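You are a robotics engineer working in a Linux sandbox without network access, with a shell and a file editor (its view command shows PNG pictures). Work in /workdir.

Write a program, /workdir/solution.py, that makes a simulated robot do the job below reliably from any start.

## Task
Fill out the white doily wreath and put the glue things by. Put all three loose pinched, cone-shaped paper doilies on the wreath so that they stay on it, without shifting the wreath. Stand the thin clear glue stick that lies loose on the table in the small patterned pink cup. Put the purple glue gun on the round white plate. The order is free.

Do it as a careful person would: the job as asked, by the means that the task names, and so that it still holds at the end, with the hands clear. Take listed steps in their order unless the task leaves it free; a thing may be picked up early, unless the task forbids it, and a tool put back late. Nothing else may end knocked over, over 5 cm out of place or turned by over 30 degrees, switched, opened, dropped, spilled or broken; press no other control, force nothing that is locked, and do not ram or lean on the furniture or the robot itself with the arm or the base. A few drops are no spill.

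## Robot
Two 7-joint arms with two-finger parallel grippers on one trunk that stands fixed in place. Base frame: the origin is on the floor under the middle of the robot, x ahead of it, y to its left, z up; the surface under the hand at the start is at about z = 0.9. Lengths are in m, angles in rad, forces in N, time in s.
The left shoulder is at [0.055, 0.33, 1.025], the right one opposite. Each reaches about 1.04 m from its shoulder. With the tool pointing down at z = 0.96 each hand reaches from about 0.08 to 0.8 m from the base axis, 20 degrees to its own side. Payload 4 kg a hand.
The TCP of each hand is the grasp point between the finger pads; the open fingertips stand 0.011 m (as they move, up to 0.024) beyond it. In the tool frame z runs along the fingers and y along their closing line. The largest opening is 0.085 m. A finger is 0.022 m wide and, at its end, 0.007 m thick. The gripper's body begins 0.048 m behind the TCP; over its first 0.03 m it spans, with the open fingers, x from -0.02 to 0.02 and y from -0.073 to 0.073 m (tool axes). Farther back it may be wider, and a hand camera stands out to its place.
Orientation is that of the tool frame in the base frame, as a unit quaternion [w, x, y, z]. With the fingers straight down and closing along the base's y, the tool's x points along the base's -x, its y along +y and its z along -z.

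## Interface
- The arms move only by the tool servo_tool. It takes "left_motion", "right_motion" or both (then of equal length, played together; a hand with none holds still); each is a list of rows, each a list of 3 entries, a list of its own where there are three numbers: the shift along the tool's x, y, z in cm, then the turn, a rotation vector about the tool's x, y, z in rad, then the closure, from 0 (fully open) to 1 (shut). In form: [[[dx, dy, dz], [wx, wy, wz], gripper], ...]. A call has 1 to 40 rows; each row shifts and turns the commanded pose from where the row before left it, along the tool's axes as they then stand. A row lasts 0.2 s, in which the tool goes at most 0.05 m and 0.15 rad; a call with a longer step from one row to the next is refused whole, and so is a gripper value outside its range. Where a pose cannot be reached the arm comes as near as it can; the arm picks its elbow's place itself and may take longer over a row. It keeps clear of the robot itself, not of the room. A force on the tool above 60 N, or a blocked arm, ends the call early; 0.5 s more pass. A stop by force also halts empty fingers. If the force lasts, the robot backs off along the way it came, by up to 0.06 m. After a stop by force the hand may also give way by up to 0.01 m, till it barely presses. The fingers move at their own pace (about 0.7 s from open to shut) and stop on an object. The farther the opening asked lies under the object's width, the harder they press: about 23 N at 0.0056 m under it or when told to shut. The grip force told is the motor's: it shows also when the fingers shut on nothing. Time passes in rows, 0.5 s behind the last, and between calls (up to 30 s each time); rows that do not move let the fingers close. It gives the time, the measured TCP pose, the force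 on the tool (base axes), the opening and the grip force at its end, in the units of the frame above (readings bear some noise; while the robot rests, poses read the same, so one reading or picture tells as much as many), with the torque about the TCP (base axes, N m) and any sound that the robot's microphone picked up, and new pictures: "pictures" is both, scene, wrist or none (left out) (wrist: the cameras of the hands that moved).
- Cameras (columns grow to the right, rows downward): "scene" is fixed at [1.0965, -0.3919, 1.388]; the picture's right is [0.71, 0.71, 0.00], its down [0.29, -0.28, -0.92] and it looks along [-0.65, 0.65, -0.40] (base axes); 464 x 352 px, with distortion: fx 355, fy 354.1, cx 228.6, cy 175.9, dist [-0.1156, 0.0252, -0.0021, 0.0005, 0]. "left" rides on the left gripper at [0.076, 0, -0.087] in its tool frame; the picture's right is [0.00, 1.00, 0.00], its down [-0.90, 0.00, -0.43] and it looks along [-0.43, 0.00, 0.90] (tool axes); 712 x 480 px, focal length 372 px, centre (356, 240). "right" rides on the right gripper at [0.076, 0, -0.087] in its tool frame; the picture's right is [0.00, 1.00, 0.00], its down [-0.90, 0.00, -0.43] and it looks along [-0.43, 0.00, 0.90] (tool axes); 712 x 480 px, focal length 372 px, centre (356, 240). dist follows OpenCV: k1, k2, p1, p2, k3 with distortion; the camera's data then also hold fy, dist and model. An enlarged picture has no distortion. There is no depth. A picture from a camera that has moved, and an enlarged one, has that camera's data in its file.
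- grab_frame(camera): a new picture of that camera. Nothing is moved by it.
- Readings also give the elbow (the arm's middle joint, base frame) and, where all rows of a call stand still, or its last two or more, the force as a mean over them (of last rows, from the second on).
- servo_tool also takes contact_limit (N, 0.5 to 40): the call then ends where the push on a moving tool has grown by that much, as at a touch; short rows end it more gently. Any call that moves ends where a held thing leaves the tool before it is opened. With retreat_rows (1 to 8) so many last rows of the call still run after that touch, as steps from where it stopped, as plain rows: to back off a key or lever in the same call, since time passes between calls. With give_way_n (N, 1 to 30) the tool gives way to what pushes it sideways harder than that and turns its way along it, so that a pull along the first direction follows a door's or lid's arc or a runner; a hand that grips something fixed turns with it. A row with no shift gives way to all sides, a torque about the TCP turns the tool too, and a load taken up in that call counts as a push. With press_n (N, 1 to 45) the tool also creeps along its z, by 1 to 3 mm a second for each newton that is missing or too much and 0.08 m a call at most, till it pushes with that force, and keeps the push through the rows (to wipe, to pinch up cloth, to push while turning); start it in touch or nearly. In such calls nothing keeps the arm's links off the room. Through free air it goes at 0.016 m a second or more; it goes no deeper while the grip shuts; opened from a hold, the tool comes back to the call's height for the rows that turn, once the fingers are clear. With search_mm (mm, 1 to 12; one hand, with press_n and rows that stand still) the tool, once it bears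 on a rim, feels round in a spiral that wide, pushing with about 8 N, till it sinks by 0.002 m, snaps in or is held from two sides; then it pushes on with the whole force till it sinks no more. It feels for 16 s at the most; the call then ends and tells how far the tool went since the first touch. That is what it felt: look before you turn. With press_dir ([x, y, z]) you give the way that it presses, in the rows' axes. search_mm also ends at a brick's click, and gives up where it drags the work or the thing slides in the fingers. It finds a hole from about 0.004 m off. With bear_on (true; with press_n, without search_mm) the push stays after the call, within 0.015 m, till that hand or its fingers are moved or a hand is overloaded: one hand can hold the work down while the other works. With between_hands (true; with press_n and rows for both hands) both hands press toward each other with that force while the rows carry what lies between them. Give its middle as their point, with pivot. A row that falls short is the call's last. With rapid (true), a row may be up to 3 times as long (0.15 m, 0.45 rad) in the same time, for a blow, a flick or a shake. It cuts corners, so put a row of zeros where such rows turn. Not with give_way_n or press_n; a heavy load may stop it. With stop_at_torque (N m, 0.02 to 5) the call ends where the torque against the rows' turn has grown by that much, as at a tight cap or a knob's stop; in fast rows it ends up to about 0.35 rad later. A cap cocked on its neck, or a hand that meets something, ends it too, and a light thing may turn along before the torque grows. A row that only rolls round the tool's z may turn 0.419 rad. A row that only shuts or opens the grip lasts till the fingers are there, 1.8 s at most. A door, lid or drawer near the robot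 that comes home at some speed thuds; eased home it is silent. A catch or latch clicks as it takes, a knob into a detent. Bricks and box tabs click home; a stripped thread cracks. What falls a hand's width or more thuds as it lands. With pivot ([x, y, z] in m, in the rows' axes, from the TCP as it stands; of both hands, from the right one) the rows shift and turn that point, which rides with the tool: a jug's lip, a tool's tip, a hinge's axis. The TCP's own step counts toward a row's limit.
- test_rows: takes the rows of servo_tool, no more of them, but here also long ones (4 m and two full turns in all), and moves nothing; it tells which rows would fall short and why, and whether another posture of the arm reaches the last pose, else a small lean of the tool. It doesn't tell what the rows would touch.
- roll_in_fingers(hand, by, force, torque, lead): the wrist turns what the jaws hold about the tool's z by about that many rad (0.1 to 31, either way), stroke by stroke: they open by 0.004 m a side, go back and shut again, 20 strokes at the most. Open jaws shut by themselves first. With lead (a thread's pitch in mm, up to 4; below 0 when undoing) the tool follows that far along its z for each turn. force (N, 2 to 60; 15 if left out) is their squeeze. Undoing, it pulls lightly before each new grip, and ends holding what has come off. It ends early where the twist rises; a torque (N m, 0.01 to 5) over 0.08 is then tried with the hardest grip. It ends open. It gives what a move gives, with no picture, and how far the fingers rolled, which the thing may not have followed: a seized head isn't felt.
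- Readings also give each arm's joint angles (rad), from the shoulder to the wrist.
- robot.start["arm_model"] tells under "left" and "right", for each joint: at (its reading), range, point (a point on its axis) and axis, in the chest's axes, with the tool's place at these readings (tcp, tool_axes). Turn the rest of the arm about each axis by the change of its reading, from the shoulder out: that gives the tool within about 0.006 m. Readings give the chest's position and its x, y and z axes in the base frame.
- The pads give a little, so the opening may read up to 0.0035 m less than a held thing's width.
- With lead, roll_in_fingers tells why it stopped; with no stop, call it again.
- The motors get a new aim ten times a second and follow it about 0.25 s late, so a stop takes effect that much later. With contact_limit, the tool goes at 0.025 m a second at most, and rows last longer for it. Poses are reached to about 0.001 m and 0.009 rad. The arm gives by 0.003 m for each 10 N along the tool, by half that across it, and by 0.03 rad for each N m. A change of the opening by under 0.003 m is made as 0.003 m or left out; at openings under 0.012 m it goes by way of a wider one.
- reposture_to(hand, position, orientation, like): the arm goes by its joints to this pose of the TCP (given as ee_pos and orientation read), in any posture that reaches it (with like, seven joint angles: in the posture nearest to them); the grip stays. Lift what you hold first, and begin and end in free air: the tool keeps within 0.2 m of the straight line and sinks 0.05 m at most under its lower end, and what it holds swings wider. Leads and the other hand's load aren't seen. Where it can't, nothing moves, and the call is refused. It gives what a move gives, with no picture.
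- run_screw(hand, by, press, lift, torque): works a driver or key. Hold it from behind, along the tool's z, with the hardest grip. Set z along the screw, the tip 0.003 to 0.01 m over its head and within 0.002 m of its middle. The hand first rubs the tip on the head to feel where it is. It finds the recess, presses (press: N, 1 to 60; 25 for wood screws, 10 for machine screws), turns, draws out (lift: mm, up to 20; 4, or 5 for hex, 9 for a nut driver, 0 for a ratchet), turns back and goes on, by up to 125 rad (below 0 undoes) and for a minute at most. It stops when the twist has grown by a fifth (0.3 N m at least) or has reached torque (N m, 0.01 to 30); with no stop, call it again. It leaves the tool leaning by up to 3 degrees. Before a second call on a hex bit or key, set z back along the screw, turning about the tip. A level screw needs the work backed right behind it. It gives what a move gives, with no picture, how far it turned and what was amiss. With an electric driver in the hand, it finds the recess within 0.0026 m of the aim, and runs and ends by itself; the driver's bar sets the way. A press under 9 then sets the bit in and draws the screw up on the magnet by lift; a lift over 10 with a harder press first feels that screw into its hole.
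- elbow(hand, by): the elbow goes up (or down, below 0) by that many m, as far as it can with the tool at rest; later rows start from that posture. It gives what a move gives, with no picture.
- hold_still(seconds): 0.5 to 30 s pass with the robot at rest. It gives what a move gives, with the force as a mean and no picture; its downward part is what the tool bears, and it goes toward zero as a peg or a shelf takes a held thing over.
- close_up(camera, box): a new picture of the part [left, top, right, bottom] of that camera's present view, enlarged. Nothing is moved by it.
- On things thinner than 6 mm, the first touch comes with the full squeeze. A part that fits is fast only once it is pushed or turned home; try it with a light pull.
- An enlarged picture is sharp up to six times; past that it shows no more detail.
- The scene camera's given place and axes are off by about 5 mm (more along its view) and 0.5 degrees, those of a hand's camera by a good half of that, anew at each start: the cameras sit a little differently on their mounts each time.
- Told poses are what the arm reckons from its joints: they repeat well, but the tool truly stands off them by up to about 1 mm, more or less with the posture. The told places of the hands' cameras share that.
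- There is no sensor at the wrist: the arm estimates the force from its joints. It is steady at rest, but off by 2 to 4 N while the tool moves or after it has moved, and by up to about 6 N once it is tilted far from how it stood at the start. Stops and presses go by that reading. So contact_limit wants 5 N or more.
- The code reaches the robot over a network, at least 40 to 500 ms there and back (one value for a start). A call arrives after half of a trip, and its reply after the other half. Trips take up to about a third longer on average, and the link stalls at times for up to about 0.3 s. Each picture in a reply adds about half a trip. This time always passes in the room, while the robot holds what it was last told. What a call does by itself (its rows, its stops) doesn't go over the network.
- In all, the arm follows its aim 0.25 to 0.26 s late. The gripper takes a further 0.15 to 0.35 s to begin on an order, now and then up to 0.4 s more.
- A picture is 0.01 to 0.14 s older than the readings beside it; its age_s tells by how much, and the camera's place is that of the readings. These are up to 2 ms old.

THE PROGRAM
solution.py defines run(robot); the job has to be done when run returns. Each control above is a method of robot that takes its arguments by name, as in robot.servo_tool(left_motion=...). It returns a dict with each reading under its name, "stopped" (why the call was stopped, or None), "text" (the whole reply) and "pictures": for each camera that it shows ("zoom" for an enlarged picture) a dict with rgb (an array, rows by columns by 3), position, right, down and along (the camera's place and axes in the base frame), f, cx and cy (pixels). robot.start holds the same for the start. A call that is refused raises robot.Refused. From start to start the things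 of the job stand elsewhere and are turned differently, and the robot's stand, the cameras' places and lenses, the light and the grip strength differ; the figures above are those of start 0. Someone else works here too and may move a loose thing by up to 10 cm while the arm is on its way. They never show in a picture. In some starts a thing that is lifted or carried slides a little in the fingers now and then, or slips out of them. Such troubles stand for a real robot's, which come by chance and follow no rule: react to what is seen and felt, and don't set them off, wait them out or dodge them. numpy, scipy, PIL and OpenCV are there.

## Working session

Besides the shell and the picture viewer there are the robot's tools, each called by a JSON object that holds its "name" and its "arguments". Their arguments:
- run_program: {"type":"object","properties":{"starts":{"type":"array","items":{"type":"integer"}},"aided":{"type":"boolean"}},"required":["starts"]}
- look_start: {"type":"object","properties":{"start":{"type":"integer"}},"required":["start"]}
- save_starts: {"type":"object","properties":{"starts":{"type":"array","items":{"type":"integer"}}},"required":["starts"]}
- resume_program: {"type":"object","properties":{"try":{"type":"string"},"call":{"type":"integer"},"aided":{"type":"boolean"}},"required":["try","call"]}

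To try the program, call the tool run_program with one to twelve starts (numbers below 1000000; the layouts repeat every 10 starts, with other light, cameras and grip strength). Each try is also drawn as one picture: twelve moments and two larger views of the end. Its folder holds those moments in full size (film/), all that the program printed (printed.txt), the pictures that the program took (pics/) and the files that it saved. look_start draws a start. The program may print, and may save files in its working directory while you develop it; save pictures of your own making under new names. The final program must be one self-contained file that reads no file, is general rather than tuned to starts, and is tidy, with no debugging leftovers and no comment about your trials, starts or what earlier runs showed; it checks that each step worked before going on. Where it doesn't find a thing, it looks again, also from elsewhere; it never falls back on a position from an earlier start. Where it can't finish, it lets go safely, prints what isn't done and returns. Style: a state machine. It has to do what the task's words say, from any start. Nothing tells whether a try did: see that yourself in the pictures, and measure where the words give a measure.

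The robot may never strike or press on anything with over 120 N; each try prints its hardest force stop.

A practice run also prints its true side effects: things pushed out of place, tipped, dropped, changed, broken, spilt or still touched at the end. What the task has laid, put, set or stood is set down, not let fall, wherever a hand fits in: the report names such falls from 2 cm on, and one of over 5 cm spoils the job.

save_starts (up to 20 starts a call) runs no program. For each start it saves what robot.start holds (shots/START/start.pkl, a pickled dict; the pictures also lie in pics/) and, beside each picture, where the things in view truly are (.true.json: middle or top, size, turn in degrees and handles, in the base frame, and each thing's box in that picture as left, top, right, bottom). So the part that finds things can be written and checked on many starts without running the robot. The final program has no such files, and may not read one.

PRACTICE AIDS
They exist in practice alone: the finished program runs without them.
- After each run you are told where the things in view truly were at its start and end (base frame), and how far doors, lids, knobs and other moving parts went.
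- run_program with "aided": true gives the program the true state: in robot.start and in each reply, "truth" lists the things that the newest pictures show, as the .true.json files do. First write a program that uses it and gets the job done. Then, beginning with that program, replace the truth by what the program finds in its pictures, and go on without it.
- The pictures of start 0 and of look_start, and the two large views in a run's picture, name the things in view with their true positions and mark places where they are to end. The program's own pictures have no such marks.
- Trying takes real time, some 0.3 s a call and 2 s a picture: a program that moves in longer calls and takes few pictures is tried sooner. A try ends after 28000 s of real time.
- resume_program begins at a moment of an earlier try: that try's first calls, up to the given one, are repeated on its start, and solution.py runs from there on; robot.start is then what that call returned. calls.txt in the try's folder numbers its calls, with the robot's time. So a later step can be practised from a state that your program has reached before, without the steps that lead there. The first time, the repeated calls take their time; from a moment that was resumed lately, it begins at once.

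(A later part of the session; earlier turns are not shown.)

```bash
cd /workdir && wc -l src/*.py && cat src/e_job.py
```

```text
  364 src/a_core.py
  240 src/b_vision.py
  241 src/c_find.py
  345 src/d_plan.py
  382 src/e_job.py
 1572 total


# ---------------------------------------------------------------- the job

class Job:
    """The state machine.  Each state is a method that returns the next one.

    Every chore runs look -> pick -> put -> look, and only a look can declare it done.
    """
    CHORES = {"stick": "the glue stick is not seen in the cup",
              "doilies": "not all doilies are seen on the wreath",
              "gun": "the glue gun is not seen on the plate"}
    ROUNDS = {"stick": 10, "doilies": 14, "gun": 7, "inspection": 3}
    STATIONS = [(0.27, 0.17), (0.65, 0.17), (0.33, -0.05), (0.62, -0.05), (0.3, 0.4), (0.8, 0.1)]
    VIEWS = {"wreath": (0.58, 3), "plate": (0.4, 3), "cup": (0.32, 3), "stick": (0.3, 3),
             "gun": (0.3, 3), "doily": (0.29, 6)}  # distance, number of pictures

    def __init__(self, robot):
        link = SimpleNamespace(robot=robot, reply=robot.start)
        self.arm, self.helper = Arm(link, "left"), Arm(link, "right")
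        self.world = World()
        self.done, self.rounds = set(), Counter()
        self.chore = self.plan = self.held = self.last_scan = None
        self.passed_over = self.mismatches = 0

    def run(self):
        state = self.survey
        while state:
            if DEBUG: self.log(state.__name__)
            try:
                state = state()
            except Exception as trouble:
                print(f"{state.__name__}: {trouble}")
                if DEBUG: isinstance(trouble, Setback) or print(traceback.format_exc())
                self.rounds[self.chore] += 3 * isinstance(trouble, Missing)
                state = {self.recover: self.finish, self.finish: None}.get(state, self.recover)

    def log(self, text):
        print(f"[{self.arm.link.reply['t']:.0f}] {text}", np.round(self.arm.position, 3), self.arm.width)

    # -- moving

    def park_helper(self):
        helper = self.helper
        pose = np.array([0.36, -0.42, TABLE + 0.32]), leaning_frame(np.radians(30), np.radians(25))
        if not (helper.is_at(*pose) or helper.reposture(*pose)):
            helper.move((at_height(helper.position, TABLE + 0.36), helper.frame))
            helper.move(*helper.swing(pose))

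    def unwind(self):
        """Bring the empty hand high over the table and the arm back into its elbow-up posture."""
        arm, home = self.arm, self.arm.viewpoint(at_height(self.STATIONS[0], TABLE), 0.48)
        if arm.position[2] < TABLE + 0.2:
            arm.move((at_height(arm.position, TABLE + 0.2), arm.frame))
        arm.move((home[0], arm.frame))
        arm.reposture(*home)

    def move(self, *poses, may_touch=False, **options):
        arrived = self.arm.move(*poses, **options)
        self.check_grip()
        if self.arm.blocked or not (arrived or may_touch):
            raise Setback(self.arm.stopped or "the hand fell short of its pose")

    def touch_down(self, p, R, beyond=0.0):
        """Sink gently to p or beyond, till the hand or its load meets something; an early stop may be noise."""
        for limit in (5, 7):
            self.move((p - beyond * UP, R), may_touch=True, step=0.003, contact_limit=limit)
            if self.arm.position[2] < p[2] + 0.004:
                break

    def travel(self, p, R, clearance=0.02, step=0.04, turn=0.13, **options):
        """Go over the things on the way, no higher than the hand and its load need."""
        held = self.held
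        body = np.vstack([hand_points(0.03), held.body]) if held else hand_points(MAX_OPENING)
        relief = self.world.relief(without=held.points if held else None, margin=0.018)
        way = between([self.arm.pose, *self.arm.swing((p, R))], 0.8 * step, turn)
        heights = upper_hull([q[2] + max(relief.sunk(q + body @ frame.T) + clearance, 0) for q, frame in way])
        self.move(*[(at_height(q, z), frame) for (q, frame), z in zip(way, heights)], (p, R),
                  step=step, turn=turn, **options)

    def check_grip(self):
        if self.held and self.arm.width < 0.4 * self.held.width:
            self.held = None
            raise Setback("it slipped out of the fingers")

    def take(self, points, least, most):
        """Shut the fingers on the thing at these points, whose width lies between least and most."""
        self.arm.grip(0)
        if not least <= self.arm.width <= most:
            raise Setback(f"the fingers shut to {self.arm.width:.4f} m")
        (p, R), self.mismatches = self.arm.pose, 0
        self.held = SimpleNamespace(width=self.arm.width, points=points, body=(points - p) @ R, home=(p, R))

    def let_go(self, opening, back=0.07):
        """Open the fingers and draw them straight back."""
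        self.held = None
        self.arm.grip(opening)
        self.move((self.arm.position - back * self.arm.frame[:, 2], self.arm.frame), step=0.015)

    # -- looking

    def photograph(self, target, distance, count=3):
        """Pictures from a small circle over target."""
        if self.arm.twisted:
            self.unwind()
        p, R = self.arm.viewpoint(at_height(target, TABLE), distance)
        p[2] += max(self.world.relief(margin=0.05).sunk(p + hand_points(MAX_OPENING) @ R.T) + 0.02, 0)
        self.arm.set_opening(MAX_OPENING)
        pictures = []
        for aside in circle(0.04 if count > 3 else 0.023, count):
            if pictures:
                self.move((p + aside, R), picture=True)
            else:
                self.travel(p + aside, R, picture=True)
            pictures.append(self.arm.picture())
        return pictures

    def scan(self, *view):
        """What such pictures show, by name."""
        self.last_scan = Scan(self.photograph(*view))
        return self.world.absorb(self.last_scan)

    def look_at(self, name, choice=0, search=True):
        """A close look at a thing.  Where it is not at its last place, search the table, or give None."""
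        stations, sightings = list(self.STATIONS) * search, self.world.sightings
        for _ in range(14):
            if sightings[name]:
                places = sorted((thing.centre for thing in sightings[name]),
                                key=lambda place: apart(place, self.arm.model.shoulder))
                aim = places[choice % len(places)]
                self.world.forget(name, aim)
                for thing in self.scan(aim, *self.VIEWS[name])[name]:
                    if apart(thing.centre, aim) < 0.025:
                        return thing
            elif stations:
                stations.sort(key=lambda station: apart(station, self.arm.position))
                self.scan(stations.pop(0), 0.48)
        if search:
            raise Missing(f"the {name} is nowhere to be seen")
        return None

    def confirm(self, mask, points, tolerance):
        """Make sure that a thing has not been moved since it was looked at."""
        picture = self.arm.picture()
        if not picture.still_shows(mask(picture), points, tolerance + 0.002 * self.mismatches):
            self.mismatches += 1
            raise Setback("a thing is no longer where it was seen")

    # -- states: the frame

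    def survey(self):
        arm, (near, far) = self.arm, self.STATIONS[:2]
        self.park_helper()
        arm.reposture(*arm.viewpoint(at_height(far, TABLE), 0.48))
        pictures = self.photograph(far, 0.48)
        arm.mount = mount_error(pictures, *arm.pose, arm.width)
        self.scan(far, 0.48)
        self.scan(near, 0.48)
        return self.choose

    def choose(self):
        for self.chore, state in (("stick", self.look_at_stick), ("doilies", self.look_at_doilies),
                                  ("gun", self.look_at_gun), ("inspection", self.inspect)):
            if self.chore not in self.done and self.rounds[self.chore] < self.ROUNDS[self.chore]:
                self.rounds[self.chore] += 1
                return state
        return self.finish

    def inspect(self):
        """Look over the whole table once more, and take up again what has not held."""
        near, far = (self.scan(station, 0.48) for station in self.STATIONS[:2])
        gun, plate = self.world.place("gun"), self.world.place("plate")
        doubts = {"stick": near["stick"] or not near["cup"], "doilies": near["doily"] or far["doily"],
                  "gun": gun is None or plate is None or apart(gun, plate) > 0.06}
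        reopened = {chore for chore in self.done if doubts[chore] and self.rounds["inspection"] < 3}
        self.done = self.done - reopened if reopened else self.done | {"inspection"}
        return self.choose

    def recover(self):
        """Put back what is held, open the fingers, and bring the hand up into free air."""
        arm = self.arm
        if self.held:
            p, R = self.held.home
            try:
                if apart(arm.position, p) > 0.01:
                    self.travel(p + 0.02 * UP, R, step=0.025)
                self.touch_down(p, R)
            except Setback:
                if self.held:
                    arm.move((at_height(arm.position, p[2]), arm.frame), step=0.003, contact_limit=5)
            self.held = None
        if arm.closure == 1:
            arm.grip(self.plan.opening)
        if arm.position[2] < TABLE + 0.2:
            arm.move((arm.position - 0.04 * arm.frame[:, 2], arm.frame), step=0.02)
        self.park_helper()
        self.unwind()
        return self.choose

    def finish(self):
        undone = [text for chore, text in self.CHORES.items() if chore not in self.done]
        print("Not done: " + "; ".join(undone) + "." if undone else "All done.")
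        if self.arm.position[2] < TABLE + 0.25:
            self.arm.grip(0.06)
            self.arm.move((at_height(self.arm.position, TABLE + 0.25), self.arm.frame), step=0.02)

    # -- states: the glue stick

    def look_at_stick(self):
        cup = self.look_at("cup").centre
        if sum(holds_stick(picture, cup) for picture in self.last_scan.pictures) >= 2:
            self.done.add("stick")
            return self.choose
        stick = self.look_at("stick")
        grasp = slanted_grasp(self.arm.model, self.world.relief(), stick.centre, stick.along)
        if grasp:
            self.plan = SimpleNamespace(grasp=grasp[1:], opening=STICK_OPENING, points=stick.points, cup=cup)
            return self.lift_stick
        grasp, opening, slide, laying = plan_turning(self.arm.model, self.world, stick)
        self.plan = SimpleNamespace(grasp=grasp, opening=opening, slide=slide, laying=laying,
                                    points=stick.points, stick=stick)
        return self.turn_stick

    def take_stick(self):
        """Feel for the table with the fingers round the stick, and shut them just clear of it."""
        p, R = self.plan.grasp
        pale = lambda picture: picture.valid & (picture.paleness > 0.35)
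        self.arm.set_opening(self.plan.opening)
        self.travel(p + 0.04 * UP, R, picture=True)
        self.confirm(pale, self.plan.points, 0.008)
        self.move((p + 0.012 * UP, R), may_touch=True, step=0.005, contact_limit=8)
        self.touch_down(p, R, beyond=0.012)
        felt = self.arm.position - p
        if felt[2] > 0.008:
            raise Setback("a finger met something above the stick")
        self.move((p + felt * (felt[2] > -0.008) + 0.001 * UP, R), picture=True)
        self.confirm(pale, self.plan.points, 0.008)
        self.take(self.plan.points, 0.004, 0.011)

    def turn_stick(self):
        """Lay the stick down anew, so that it can be taken at a slant."""
        self.take_stick()
        (p0, R0), (p1, R1) = self.plan.grasp, self.plan.laying
        p1 = at_height(p1, self.arm.position[2] + 0.001)
        self.move((at_height(p0 + self.plan.slide, p1[2]), R0), step=0.008)
        self.travel(p1 + 0.004 * UP, R1, clearance=0.005, step=0.012, turn=0.1)
        self.move((p1, R1), step=0.002)
        self.held = None
        self.arm.grip(0.016)
        self.let_go(STICK_OPENING, back=0.04)
        self.plan.stick.centre = p1 + R1 @ R0.T @ (self.plan.stick.centre - p0)
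        return self.choose

    def lift_stick(self):
        plan = self.plan
        plan.grip = PAD_CORNER + STICK_RADIUS * plan.grasp[1].T @ UP
        plan.relief = self.world.relief(without=plan.cup + circle(0.015), margin=0.003)
        p, R, plan.side = plan_standing(self.arm.model, plan.relief, plan.cup, plan.grip,
                                        np.array([np.sin(SLANT), 0, np.cos(SLANT)]), np.radians(np.arange(0, 360, 10)))
        self.take_stick()
        self.move((self.arm.position + 0.03 * UP, self.arm.frame), step=0.01)
        self.travel(p + WELL_OVER_CUP, R, clearance=0.025, step=0.025, turn=0.1)
        return self.stand_stick

    def stand_stick(self):
        """See from the side how the stick sits in the fingers, line it up with the cup, and lower it."""
        plan, arm, helper = self.plan, self.arm, self.helper
        helper.move(*helper.swing(side_view(helper.model, plan.cup + 0.12 * UP, plan.side)), picture=True)
        background = helper.picture()
        self.move((arm.position + OVER_CUP - WELL_OVER_CUP, arm.frame), step=0.015)
        for _ in range(4):
            picture = helper.picture()
            self.check_grip()
            rim, contrast = best_rim(picture, plan.cup)
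            seen = find_held_stick(picture, background, *arm.pose, plan.grip)
            if DEBUG: print('   rim', rim - plan.cup, contrast)
            if seen is None or contrast < 0.12 or apart(rim, plan.cup) > 0.015:
                raise Setback("the stick or the cup is not where it should be")
            grip, along = (plan.grip + seen[0]) / 2, seen[1]
            butt, tip = (arm.position + arm.frame @ (grip + length * along)
                         for length in (0, STICK_LENGTH - STICK_BUTT))
            if apart(tip, plan.cup) < 0.006 and apart(butt, plan.cup) < 0.018:
                break
            p, R, _ = plan_standing(arm.model, plan.relief, plan.cup, grip, along,
                                    plan.side + np.radians([0, 10, -10, 20, -20]))
            self.move((p + OVER_CUP, R), step=0.01, turn=0.06)
        else:
            raise Setback("the stick does not line up with the cup")
        p, R = lowered_into(plan.relief, plan.cup, arm.frame, tip - arm.position), arm.frame
        self.move((at_height(p, arm.position[2]), R))
        self.touch_down(p, R)
        if arm.position[2] > p[2] + 0.02:
            raise Setback("the stick did not go into the cup")
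        self.let_go(0.022)
        self.move((arm.position + 0.07 * UP, R))
        self.park_helper()
        return self.choose

    # -- states: the doilies

    def look_at_doilies(self):
        wreath = self.look_at("wreath").centre
        laid, sunk = self.world.doilies_on_wreath(self.last_scan)
        doily = self.look_at("doily", choice=self.passed_over, search=not sunk and len(laid) < DOILIES)
        if doily is None and sunk:
            self.scan(sunk.centre, 0.36, 6)
            doily = self.world.doilies_on_wreath(self.last_scan)[1] or sunk
        if doily is None:
            self.done.add("doilies")
            return self.choose
        relief = self.world.relief(without=doily.points)
        plan = plan_doily(self.arm.model, relief, doily, wreath, wreath_spots(relief, wreath, laid, doily.centre))
        if plan is None:
            self.passed_over += 1
            raise Setback("no pinch on the doily is in reach")
        grasp, opening, laying = plan
        if DEBUG: print('   plan', doily.centre, grasp[0], grasp[1][:, 1], grasp[1][:, 2], opening, 'score %.1f' % doily.score, 'az %.0f' % np.degrees(bearing(doily.spot - wreath)), 'lift %.3f' % (laying[0][2] - grasp[0][2]), 'turn %.0f across %.3f' % (np.degrees(doily.angle), doily.across))
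        self.plan = SimpleNamespace(grasp=grasp, opening=opening, laying=laying, doily=doily, wreath=wreath)
        return self.pick_doily

    def pick_doily(self):
        (p, R), doily = self.plan.grasp, self.plan.doily
        self.arm.set_opening(self.plan.opening)
        self.travel(p - STANDOFF * R[:, 2], R, picture=True)
        self.confirm(lambda picture: picture.thing, doily.points, 0.006)
        self.move((p, R), step=0.012, picture=True)
        self.confirm(lambda picture: picture.thing, doily.points, 0.006)
        self.take(doily.points, 0.0006, 0.03)
        self.move((p + 0.06 * UP, R), step=0.012)
        return self.lay_doily

    def lay_doily(self):
        p, R, above = self.plan.laying
        self.travel(above, R, clearance=0.06, step=0.022, turn=0.1, picture=True)
        skirt = self.world.bare_wreath[apart(self.world.bare_wreath, [0, 0]) > RING_RADIUS]
        self.confirm(lambda picture: picture.thing, self.plan.wreath + skirt, 0.012)
        self.touch_down(p, R)
        self.let_go(max(0.034, self.plan.opening - 0.01))
        self.world.forget("doily", self.plan.doily.centre)
        return self.choose

    # -- states: the glue gun

    def look_at_gun(self):
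        plate = self.look_at("plate").centre
        gun = self.look_at("gun")
        if np.percentile(apart(gun.outline, plate), 98) < PLATE_RADIUS - 0.008:
            self.done.add("gun")
            return self.choose
        points = np.vstack([gun.points, gun.outline * [1, 1, 0] + TABLE * UP])
        grasp, opening, setting = plan_gun(self.arm.model, self.world.relief(without=points), gun, plate)
        self.plan = SimpleNamespace(grasp=grasp, opening=opening, setting=setting, gun=gun, points=points, plate=plate)
        return self.pick_gun

    def pick_gun(self):
        (p, R), gun = self.plan.grasp, self.plan.gun
        self.arm.set_opening(self.plan.opening)
        self.travel(p + 0.065 * UP, R, picture=True)
        self.confirm(lambda picture: picture.purple, gun.points, 0.01)
        self.touch_down(p, R)
        if self.arm.position[2] > p[2] + 0.012:
            raise Setback("a finger met something above the gun")
        self.confirm(lambda picture: picture.purple, gun.points, 0.01)
        self.take(self.plan.points, 0.012, 0.06)
        return self.set_gun_down

    def set_gun_down(self):
        p, R = self.plan.setting
        self.travel(p + 0.032 * UP, R, clearance=0.018, step=0.02, turn=0.08, picture=True)
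        plate = find_plate(self.arm.picture(), self.plan.plate)
        if plate and apart(plate.centre, self.plan.plate) > 0.012:
            p = p + plate.centre - self.plan.plate
            self.world.sightings["plate"] = [plate]
            self.move((p + 0.032 * UP, R), step=0.015)
        self.touch_down(p, R, beyond=0.014)
        self.let_go(self.plan.opening)
        self.plan.gun.centre = self.world.place("plate")
        return self.choose


def run(robot):
    Job(robot).run()
```

```bash
cd /workdir && cat src/a_core.py
```

```text
"""Doilies onto the wreath, the loose glue stick into the cup, the glue gun onto the plate.

The left hand does the work and scans the table by stereo with its own camera; the right hand
stands aside and lends its camera when the stick goes into the cup.  Metres, radians, base frame.
"""
from collections import Counter
from functools import lru_cache
from itertools import combinations, product
from types import SimpleNamespace

import cv2
import numpy as np
from scipy import ndimage
from scipy.spatial import cKDTree

UP = np.array([0.0, 0.0, 1.0])

# The hand, in its tool frame.
MAX_OPENING = 0.085
FINGERTIP = 0.024
HALF_PAD = 0.011
PAD_OUTLINE = np.array([[-0.007, 0.0, 0.0], [0.011, 0.0, 0.0]])  # from the fingertip: innermost and topmost in view
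WRIST = 0.31
CAMERA = np.array([0.076, 0.0, -0.087])
CAMERA_AXIS = np.array([-0.43, 0.0, 0.903])
SIGHT = np.array([-0.27, 0.0, 0.963])  # through the middle of what the fingers leave in view

# The things of the job; heights count from the table.
TABLE = 0.9
RING_RADIUS, RING_HEIGHT, WREATH_RADIUS = 0.117, 0.09, 0.215
RING_SHAPE = RING_RADIUS - 0.012, RING_RADIUS + 0.012, RING_HEIGHT
PLATE_RADIUS, PLATE_HEIGHT, PLATE_FLOOR = 0.099, 0.02, 0.006
CUP_RADIUS, CUP_HEIGHT, CUP_FLOOR = 0.023, 0.07, 0.004
GUN_RADIUS, GUN_HEIGHT = 0.07, 0.11
STICK_LENGTH, STICK_RADIUS = 0.102, 0.0035
DOILIES, DOILY_LENGTH = 3, 0.12

# How they are handled.
SLANT = np.radians(45)  # lean of the fingers against the stick
PAD_CORNER = np.array([-HALF_PAD, 0.0, FINGERTIP])
STICK_BUTT = 0.015  # length of stick behind the pad's corner
STICK_OPENING = 0.03
OVER_CUP = (CUP_HEIGHT + 0.024) * UP
WELL_OVER_CUP = OVER_CUP + 0.065 * UP
BITE = 0.033  # depth of paper between the pads
STANDOFF = 0.055
HOLE_RADIUS, LAYING_RADIUS, SPACING = 0.08, 0.152, 0.115
WORK_AREA = np.array([[0.125, -0.22], [0.95, 0.65]])  # clear of the robot's stand and of the parked hand
DEBUG = False


class Setback(Exception):
    """A step did not work out; the state machine looks again and retries."""


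class Missing(Setback):
    """A search of the whole table did not turn a thing up."""


# ---------------------------------------------------------------- geometry

def unit(v):
    return np.asarray(v, float) / np.linalg.norm(v)


def heading(angle):
    return np.array([np.cos(angle), np.sin(angle), 0.0])


def bearing(v):
    return float(np.arctan2(v[1], v[0]))


def at_height(p, z):
    return np.array([p[0], p[1], z])


def apart(a, b):
    """Horizontal distance."""
    return np.linalg.norm(np.asarray(a)[..., :2] - np.asarray(b)[..., :2], axis=-1)


def in_work_area(points):
    return ((points[..., :2] > WORK_AREA[0]) & (points[..., :2] < WORK_AREA[1])).all(-1)


def circle(radius, count=36):
    return radius * np.array([heading(2 * np.pi * k / count) for k in range(count)])


def rotation(vector):
    return cv2.Rodrigues(np.asarray(vector, float))[0]


def rotation_vector(R):
    return cv2.Rodrigues(R)[0].ravel()


def from_quaternion(q):
    w, x, y, z = unit(q)
    return np.array([[1 - 2 * (y * y + z * z), 2 * (x * y - z * w), 2 * (x * z + y * w)],
                     [2 * (x * y + z * w), 1 - 2 * (x * x + z * z), 2 * (y * z - x * w)],
                     [2 * (x * z - y * w), 2 * (y * z + x * w), 1 - 2 * (x * x + y * y)]])


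def to_quaternion(R):
    v = rotation_vector(R)
    angle = np.linalg.norm(v)
    return [float(np.cos(angle / 2))] + (v * np.sinc(angle / (2 * np.pi)) / 2).tolist()


def tool_frame(closing, fingers):
    z = unit(fingers)
    y = unit(closing - z * (closing @ z))
    return np.column_stack([np.cross(y, z), y, z])


def leaning_frame(camera_side, lean):
    """Fingers down, camera toward the bearing camera_side, fingers leant that way by lean."""
    h = heading(camera_side)
    return tool_frame(np.cross(-UP, h), np.sin(lean) * h - np.cos(lean) * UP)


def between(poses, step, turn):
    """The poses, with more put in so that no step is longer or turns farther than that."""
    way = [poses[0]]
    for (p0, R0), (p1, R1) in zip(poses, poses[1:]):
        spin = rotation_vector(R0.T @ R1)
        n = max(1, int(np.ceil(max(np.linalg.norm(p1 - p0) / step, np.linalg.norm(spin) / turn) - 0.01)))
        way += [(p0 + (p1 - p0) * k / n, R0 @ rotation(spin * k / n)) for k in range(1, n + 1)]
    return way


def upper_hull(values):
    hull = np.array(values)
    for a, b in combinations(range(len(hull)), 2):
        hull[a:b + 1] = np.maximum(hull[a:b + 1], np.linspace(values[a], values[b], b - a + 1))
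    return hull


def thin_out(points, cell, least=1):
    """The mean point of each cubic cell that holds at least so many points."""
    if len(points) == 0:
        return points
    keys = np.floor(points / cell).astype(np.int64) @ [1 << 40, 1 << 20, 1]
    _, index, count = np.unique(keys, return_inverse=True, return_counts=True)
    sums = np.column_stack([np.bincount(index, points[:, k]) for k in range(3)])
    return (sums / count[:, None])[count >= least]


def crowded(points, radius, least):
    """The points that have at least so many within the radius."""
    return points[cKDTree(points).query_ball_point(points, radius, return_length=True) >= least]


def away_from(others, points, distance):
    """The points that, seen from above, lie farther than that from all the others."""
    return points[cKDTree(others[:, :2]).query(points[:, :2])[0] > distance]


def fingertip_reach(opening):
    """How far the fingertips stand beyond the TCP; they swing forward as they shut."""
    return FINGERTIP - 0.0571 + np.sqrt(0.0571 ** 2 - (opening / 2 - 0.005) ** 2)


def hand_boxes(opening):
    """Boxes (low corner, high corner) that enclose the hand: fingers first, then the rest."""
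    half, tip = opening / 2, fingertip_reach(opening)
    span = 0.058 + 0.18 * opening
    side = [([-HALF_PAD, half, tip - 0.02], [HALF_PAD, half + 0.008, tip]),
            ([-HALF_PAD, half, tip - 0.04], [HALF_PAD, half + 0.015, tip - 0.02]),
            ([-0.018, max(half - 0.012, 0.0), -0.048], [0.018, half + 0.034, tip - 0.04])]
    mirror = [([lo[0], -hi[1], lo[2]], [hi[0], -lo[1], hi[2]]) for lo, hi in side]
    rest = [([-0.02, -span, -0.08], [0.02, span, -0.048]),
            ([-0.04, -span, -0.12], [0.04, span, -0.08]),
            ([-0.046, -0.046, -WRIST], [0.046, 0.046, -0.12]),
            ([0.04, -0.03, -0.125], [0.098, 0.03, -0.075])]
    return np.array(side + mirror + rest)


@lru_cache
def hand_points(opening):
    """Points that fill the hand, about 12 mm apart."""
    grids = []
    for lo, hi in hand_boxes(opening):
        axes = [np.linspace(a, b, int(np.ceil((b - a) / 0.012)) + 1) for a, b in zip(lo, hi)]
        grids.append(np.stack(np.meshgrid(*axes), -1).reshape(-1, 3))
    return np.vstack(grids)


# ---------------------------------------------------------------- arms

class Kinematics:
    """Joint model of one arm, solved for its elbow-up posture."""

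    def __init__(self, start, hand):
        model = start["arm_model"][hand]
        origin, axes = np.array(start["chest position"]), np.array(start["chest axes"])
        self.zero, self.range = np.array(model["at"]), np.array(model["range"])
        self.points = np.array(model["point"]) @ axes + origin
        self.axes = np.array([unit(a) for a in model["axis"]]) @ axes
        self.tcp = np.array(model["tcp"]) @ axes + origin
        self.frame = (np.array(model["tool_axes"]) @ axes).T
        self.shoulder = self.points[1]

    def forward(self, q):
        R, t, axes, points = np.eye(3), np.zeros(3), [], []
        for axis, point, angle in zip(self.axes, self.points, q - self.zero):
            axes.append(R @ axis)
            points.append(R @ point + t)
            R = R @ rotation(axis * angle)
            t = points[-1] - R @ point
        return R @ self.tcp + t, R @ self.frame, np.array(axes), np.array(points)

    def solve(self, p, R):
        """Joint angles for a pose, and their least distance from a joint's end (<0: no reach)."""
        wrist = p - WRIST * R[:, 2] - self.shoulder
        q = np.array([bearing(wrist) * self.axes[0, 2], 0.3, 0, 1.3, 0, 1.5, 0])
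        _, R0, axes, _ = self.forward(q)
        roll = R0.T @ R[:, 0]
        q[6] = bearing(roll) * np.sign(axes[6] @ R0[:, 2])
        if not 0.235 < np.linalg.norm(wrist) < 0.725:
            return q, -1.0
        for _ in range(30):
            p1, R1, axes, points = self.forward(q)
            error = np.r_[p - p1, rotation_vector(R @ R1.T)]
            if np.abs(error).max() < 5e-4:
                return q, float(min((q - self.range[:, 0]).min(), (self.range[:, 1] - q).min()))
            J = np.vstack([np.cross(axes, p1 - points).T, axes.T])
            J[:, 2] = 0
            step = J.T @ np.linalg.solve(J @ J.T + 3e-4 * np.eye(6), error)
            q = np.clip(q + step * min(1, 0.5 / np.abs(step).max()), *self.range.T)
        return q, -1.0

    def ease(self, *poses):
        """How far a way through these poses stays from the joints' ends and the trunk, as an angle."""
        least, rolls = 0.5, []
        for p, R in poses:
            for point in (p - WRIST * R[:, 2], p + R @ CAMERA):
                if apart(point, [-0.05, 0.0]) < 0.16:
                    return -1.0
            q, margin = self.solve(p, R)
            rolls.append(q[6])
            least = min(least, margin, abs(q[5]) - 0.15, np.pi - np.ptp(rolls))
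            if least < 0:
                break
        return least


class Arm:
    """One arm, moved by poses of its TCP.  Both arms share the newest reply in `link`."""

    def __init__(self, link, hand):
        self.link, self.hand = link, hand
        self.model = Kinematics(link.robot.start, hand)
        self.closure, self.mount = 0.0, np.zeros(3)

    def read(self, name):
        return self.link.reply[f"{self.hand}_{name}"]

    @property
    def position(self):
        return np.array(self.read("ee_pos"))

    @property
    def frame(self):
        return from_quaternion(self.read("orientation"))

    @property
    def pose(self):
        return self.position, self.frame

    @property
    def joints(self):
        return np.array(self.read("joint angles"))

    @property
    def width(self):
        return self.read("grip_width")

    @property
    def stopped(self):
        return self.link.reply.get("stopped")

    @property
    def blocked(self):
        return "blocked" in (self.stopped or "")

    @property
    def twisted(self):
        """Whether the upper arm has wound away from the elbow-up posture, as it does over many moves."""
        return abs(self.joints[2]) > 0.7

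    def play(self, rows, picture=False, **options):
        for first in range(0, len(rows), 40):
            if picture and first + 40 >= len(rows):
                options["pictures"] = "wrist"
            self.link.reply = self.link.robot.servo_tool(
                **{f"{self.hand}_motion": rows[first:first + 40]}, **options)
            if self.stopped:
                break

    def move(self, *poses, step=0.04, turn=0.13, picture=False, **options):
        """Go through the poses along straight lines; tell whether the last one was reached."""
        way = between([self.pose, *poses], step, turn)
        rows = [[(100 * R0.T @ (p1 - p0)).tolist(), rotation_vector(R0.T @ R1).tolist(), self.closure]
                for (p0, R0), (p1, R1) in zip(way, way[1:])]
        if picture:
            rows.append([[0, 0, 0], [0, 0, 0], self.closure])
        self.play(rows, picture, **options)
        return self.is_at(*poses[-1])

    def is_at(self, p, R):
        return (np.linalg.norm(self.position - p) < 0.006
                and np.linalg.norm(rotation_vector(self.frame.T @ R)) < 0.04)

    def swing(self, end):
        """Poses on the straight line to end, turned the way round that the joints allow."""
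        start, qa, (qb, margin) = self.position, self.joints, self.model.solve(*end)
        n = int(np.abs(qb - qa).max() / 0.5) + 1 if margin >= 0 else 1
        return [(start + (end[0] - start) * k / n, self.model.forward(qa + (qb - qa) * k / n)[1])
                for k in range(1, n)] + [end]

    def reposture(self, p, R):
        """Go to a pose in free air by the joints, into the elbow-up posture."""
        try:
            self.link.reply = self.link.robot.reposture_to(
                hand=self.hand, position=p.tolist(), orientation=to_quaternion(R),
                like=self.model.solve(p, R)[0].tolist())
        except self.link.robot.Refused:
            return False
        return self.is_at(p, R)

    def set_opening(self, opening):
        """The opening that the fingers take during the next move."""
        self.closure = float(np.clip(1 - opening / MAX_OPENING, 0, 1))

    def grip(self, opening, picture=False):
        self.set_opening(opening)
        self.play([[[0, 0, 0], [0, 0, 0], self.closure]], picture)

    def picture(self):
        """What the hand's camera sees now."""
        pictures = self.link.reply.get("pictures") or {}
        if self.hand not in pictures:
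            pictures = self.link.robot.grab_frame(camera=self.hand)["pictures"]
        return Picture(pictures[self.hand], self.position, self.frame, self.width, self.mount)

    def viewpoint(self, target, distance):
        """The easiest pose from which the camera looks down on target."""
        best = None
        for shorter in (0.0, 0.04, 0.08, 0.12):
            for lean in np.radians([15, 25, 5, 35, 45, -5, 55]):
                for veer in (0.0, 0.6, -0.6):
                    R = leaning_frame(bearing(target - self.model.shoulder) + veer, lean)
                    p = target - R @ (SIGHT * max(distance - shorter, 0.28) + CAMERA)
                    ease = self.model.ease(*[(p + aside, R) for aside in circle(0.04, 4)])
                    if ease > 0.22:
                        return p, R
                    if best is None or ease > best[0]:
                        best = ease, p, R
        if best[0] < 0:
            raise Setback("no view of that place is in reach")
        return best[1:]
```

```bash
cd /workdir && ls; ls -d */021* 2>/dev/null | head -20; for s in 76 78; do d=$(ls -d */021_start$s); echo "== $d"; cat $d/printed.txt | head -40; ls $d; sed -n 60,100p $d/calls.txt | cut -c1-200; done
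```

```text
dev
pics
runs
shots
solution.py
src
start0
tmp
runs/021_start66
runs/021_start67
runs/021_start68
runs/021_start69
runs/021_start70
runs/021_start71
runs/021_start72
runs/021_start73
runs/021_start74
runs/021_start75
runs/021_start76
runs/021_start78
== runs/021_start76
lay_doily: stopped in row 34 (left hand): the arm was blocked; the commanded pose is now the measured one
lay_doily: the hand fell short of its pose
pick_doily: the fingers shut to 0.0000 m
look_at_doilies: the doily is nowhere to be seen
look_at_doilies: the doily is nowhere to be seen
look_at_doilies: the doily is nowhere to be seen
Not done: not all doilies are seen on the wreath.
calls.txt
film
film.png
pics
printed.txt
solution.py
60 173.0 s servo_tool
61 174.5 s servo_tool
62 176.0 s servo_tool
63 177.5 s servo_tool
64 179.2 s servo_tool
65 180.7 s servo_tool
66 188.7 s servo_tool
67 191.0 s servo_tool
68 193.2 s servo_tool
69 195.2 s servo_tool
70 203.4 s servo_tool
71 206.1 s servo_tool
72 207.8 s servo_tool
73 209.5 s servo_tool
74 213.1 s servo_tool
75 217.8 s reposture_to
76 221.9 s servo_tool
77 223.4 s servo_tool
78 224.9 s servo_tool
79 231.0 s servo_tool
80 232.7 s servo_tool
81 234.2 s servo_tool
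82 235.8 s servo_tool
83 237.3 s servo_tool
84 238.8 s servo_tool
85 245.1 s servo_tool
86 247.4 s servo_tool
87 249.6 s servo_tool
88 251.7 s servo_tool
89 260.6 s servo_tool
90 262.1 s servo_tool
91 264.9 s servo_tool
92 266.6 s servo_tool
93 268.2 s servo_tool
94 269.9 s servo_tool
95 276.1 s reposture_to
96 280.2 s servo_tool
97 281.9 s servo_tool
98 283.4 s servo_tool
99 289.0 s servo_tool
100 290.5 s servo_tool
== runs/021_start78
lay_doily: stopped in row 34 (left hand): the arm was blocked; the commanded pose is now the measured one
All done.
calls.txt
film
film.png
pics
printed.txt
solution.py
60 166.1 s servo_tool
61 167.5 s servo_tool
62 168.9 s servo_tool
63 170.4 s servo_tool
64 171.8 s servo_tool
65 173.3 s servo_tool
66 181.4 s servo_tool
67 183.6 s servo_tool
68 186.1 s servo_tool
69 188.2 s servo_tool
70 196.3 s servo_tool
71 198.9 s servo_tool
72 207.7 s servo_tool
73 210.5 s servo_tool
74 212.1 s servo_tool
75 213.3 s servo_tool
76 214.6 s servo_tool
77 218.0 s servo_tool
78 223.4 s reposture_to
79 227.5 s servo_tool
80 229.2 s servo_tool
81 230.6 s servo_tool
82 236.4 s servo_tool
83 238.0 s servo_tool
84 239.5 s servo_tool
85 240.9 s servo_tool
86 242.3 s servo_tool
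87 243.8 s servo_tool
88 251.2 s servo_tool
89 253.4 s servo_tool
90 255.7 s servo_tool
91 257.8 s servo_tool
92 266.0 s servo_tool
93 269.9 s servo_tool
94 271.5 s servo_tool
95 273.4 s servo_tool
96 277.8 s servo_tool
97 279.5 s servo_tool
98 280.9 s servo_tool
99 286.6 s servo_tool
100 288.2 s servo_tool
```

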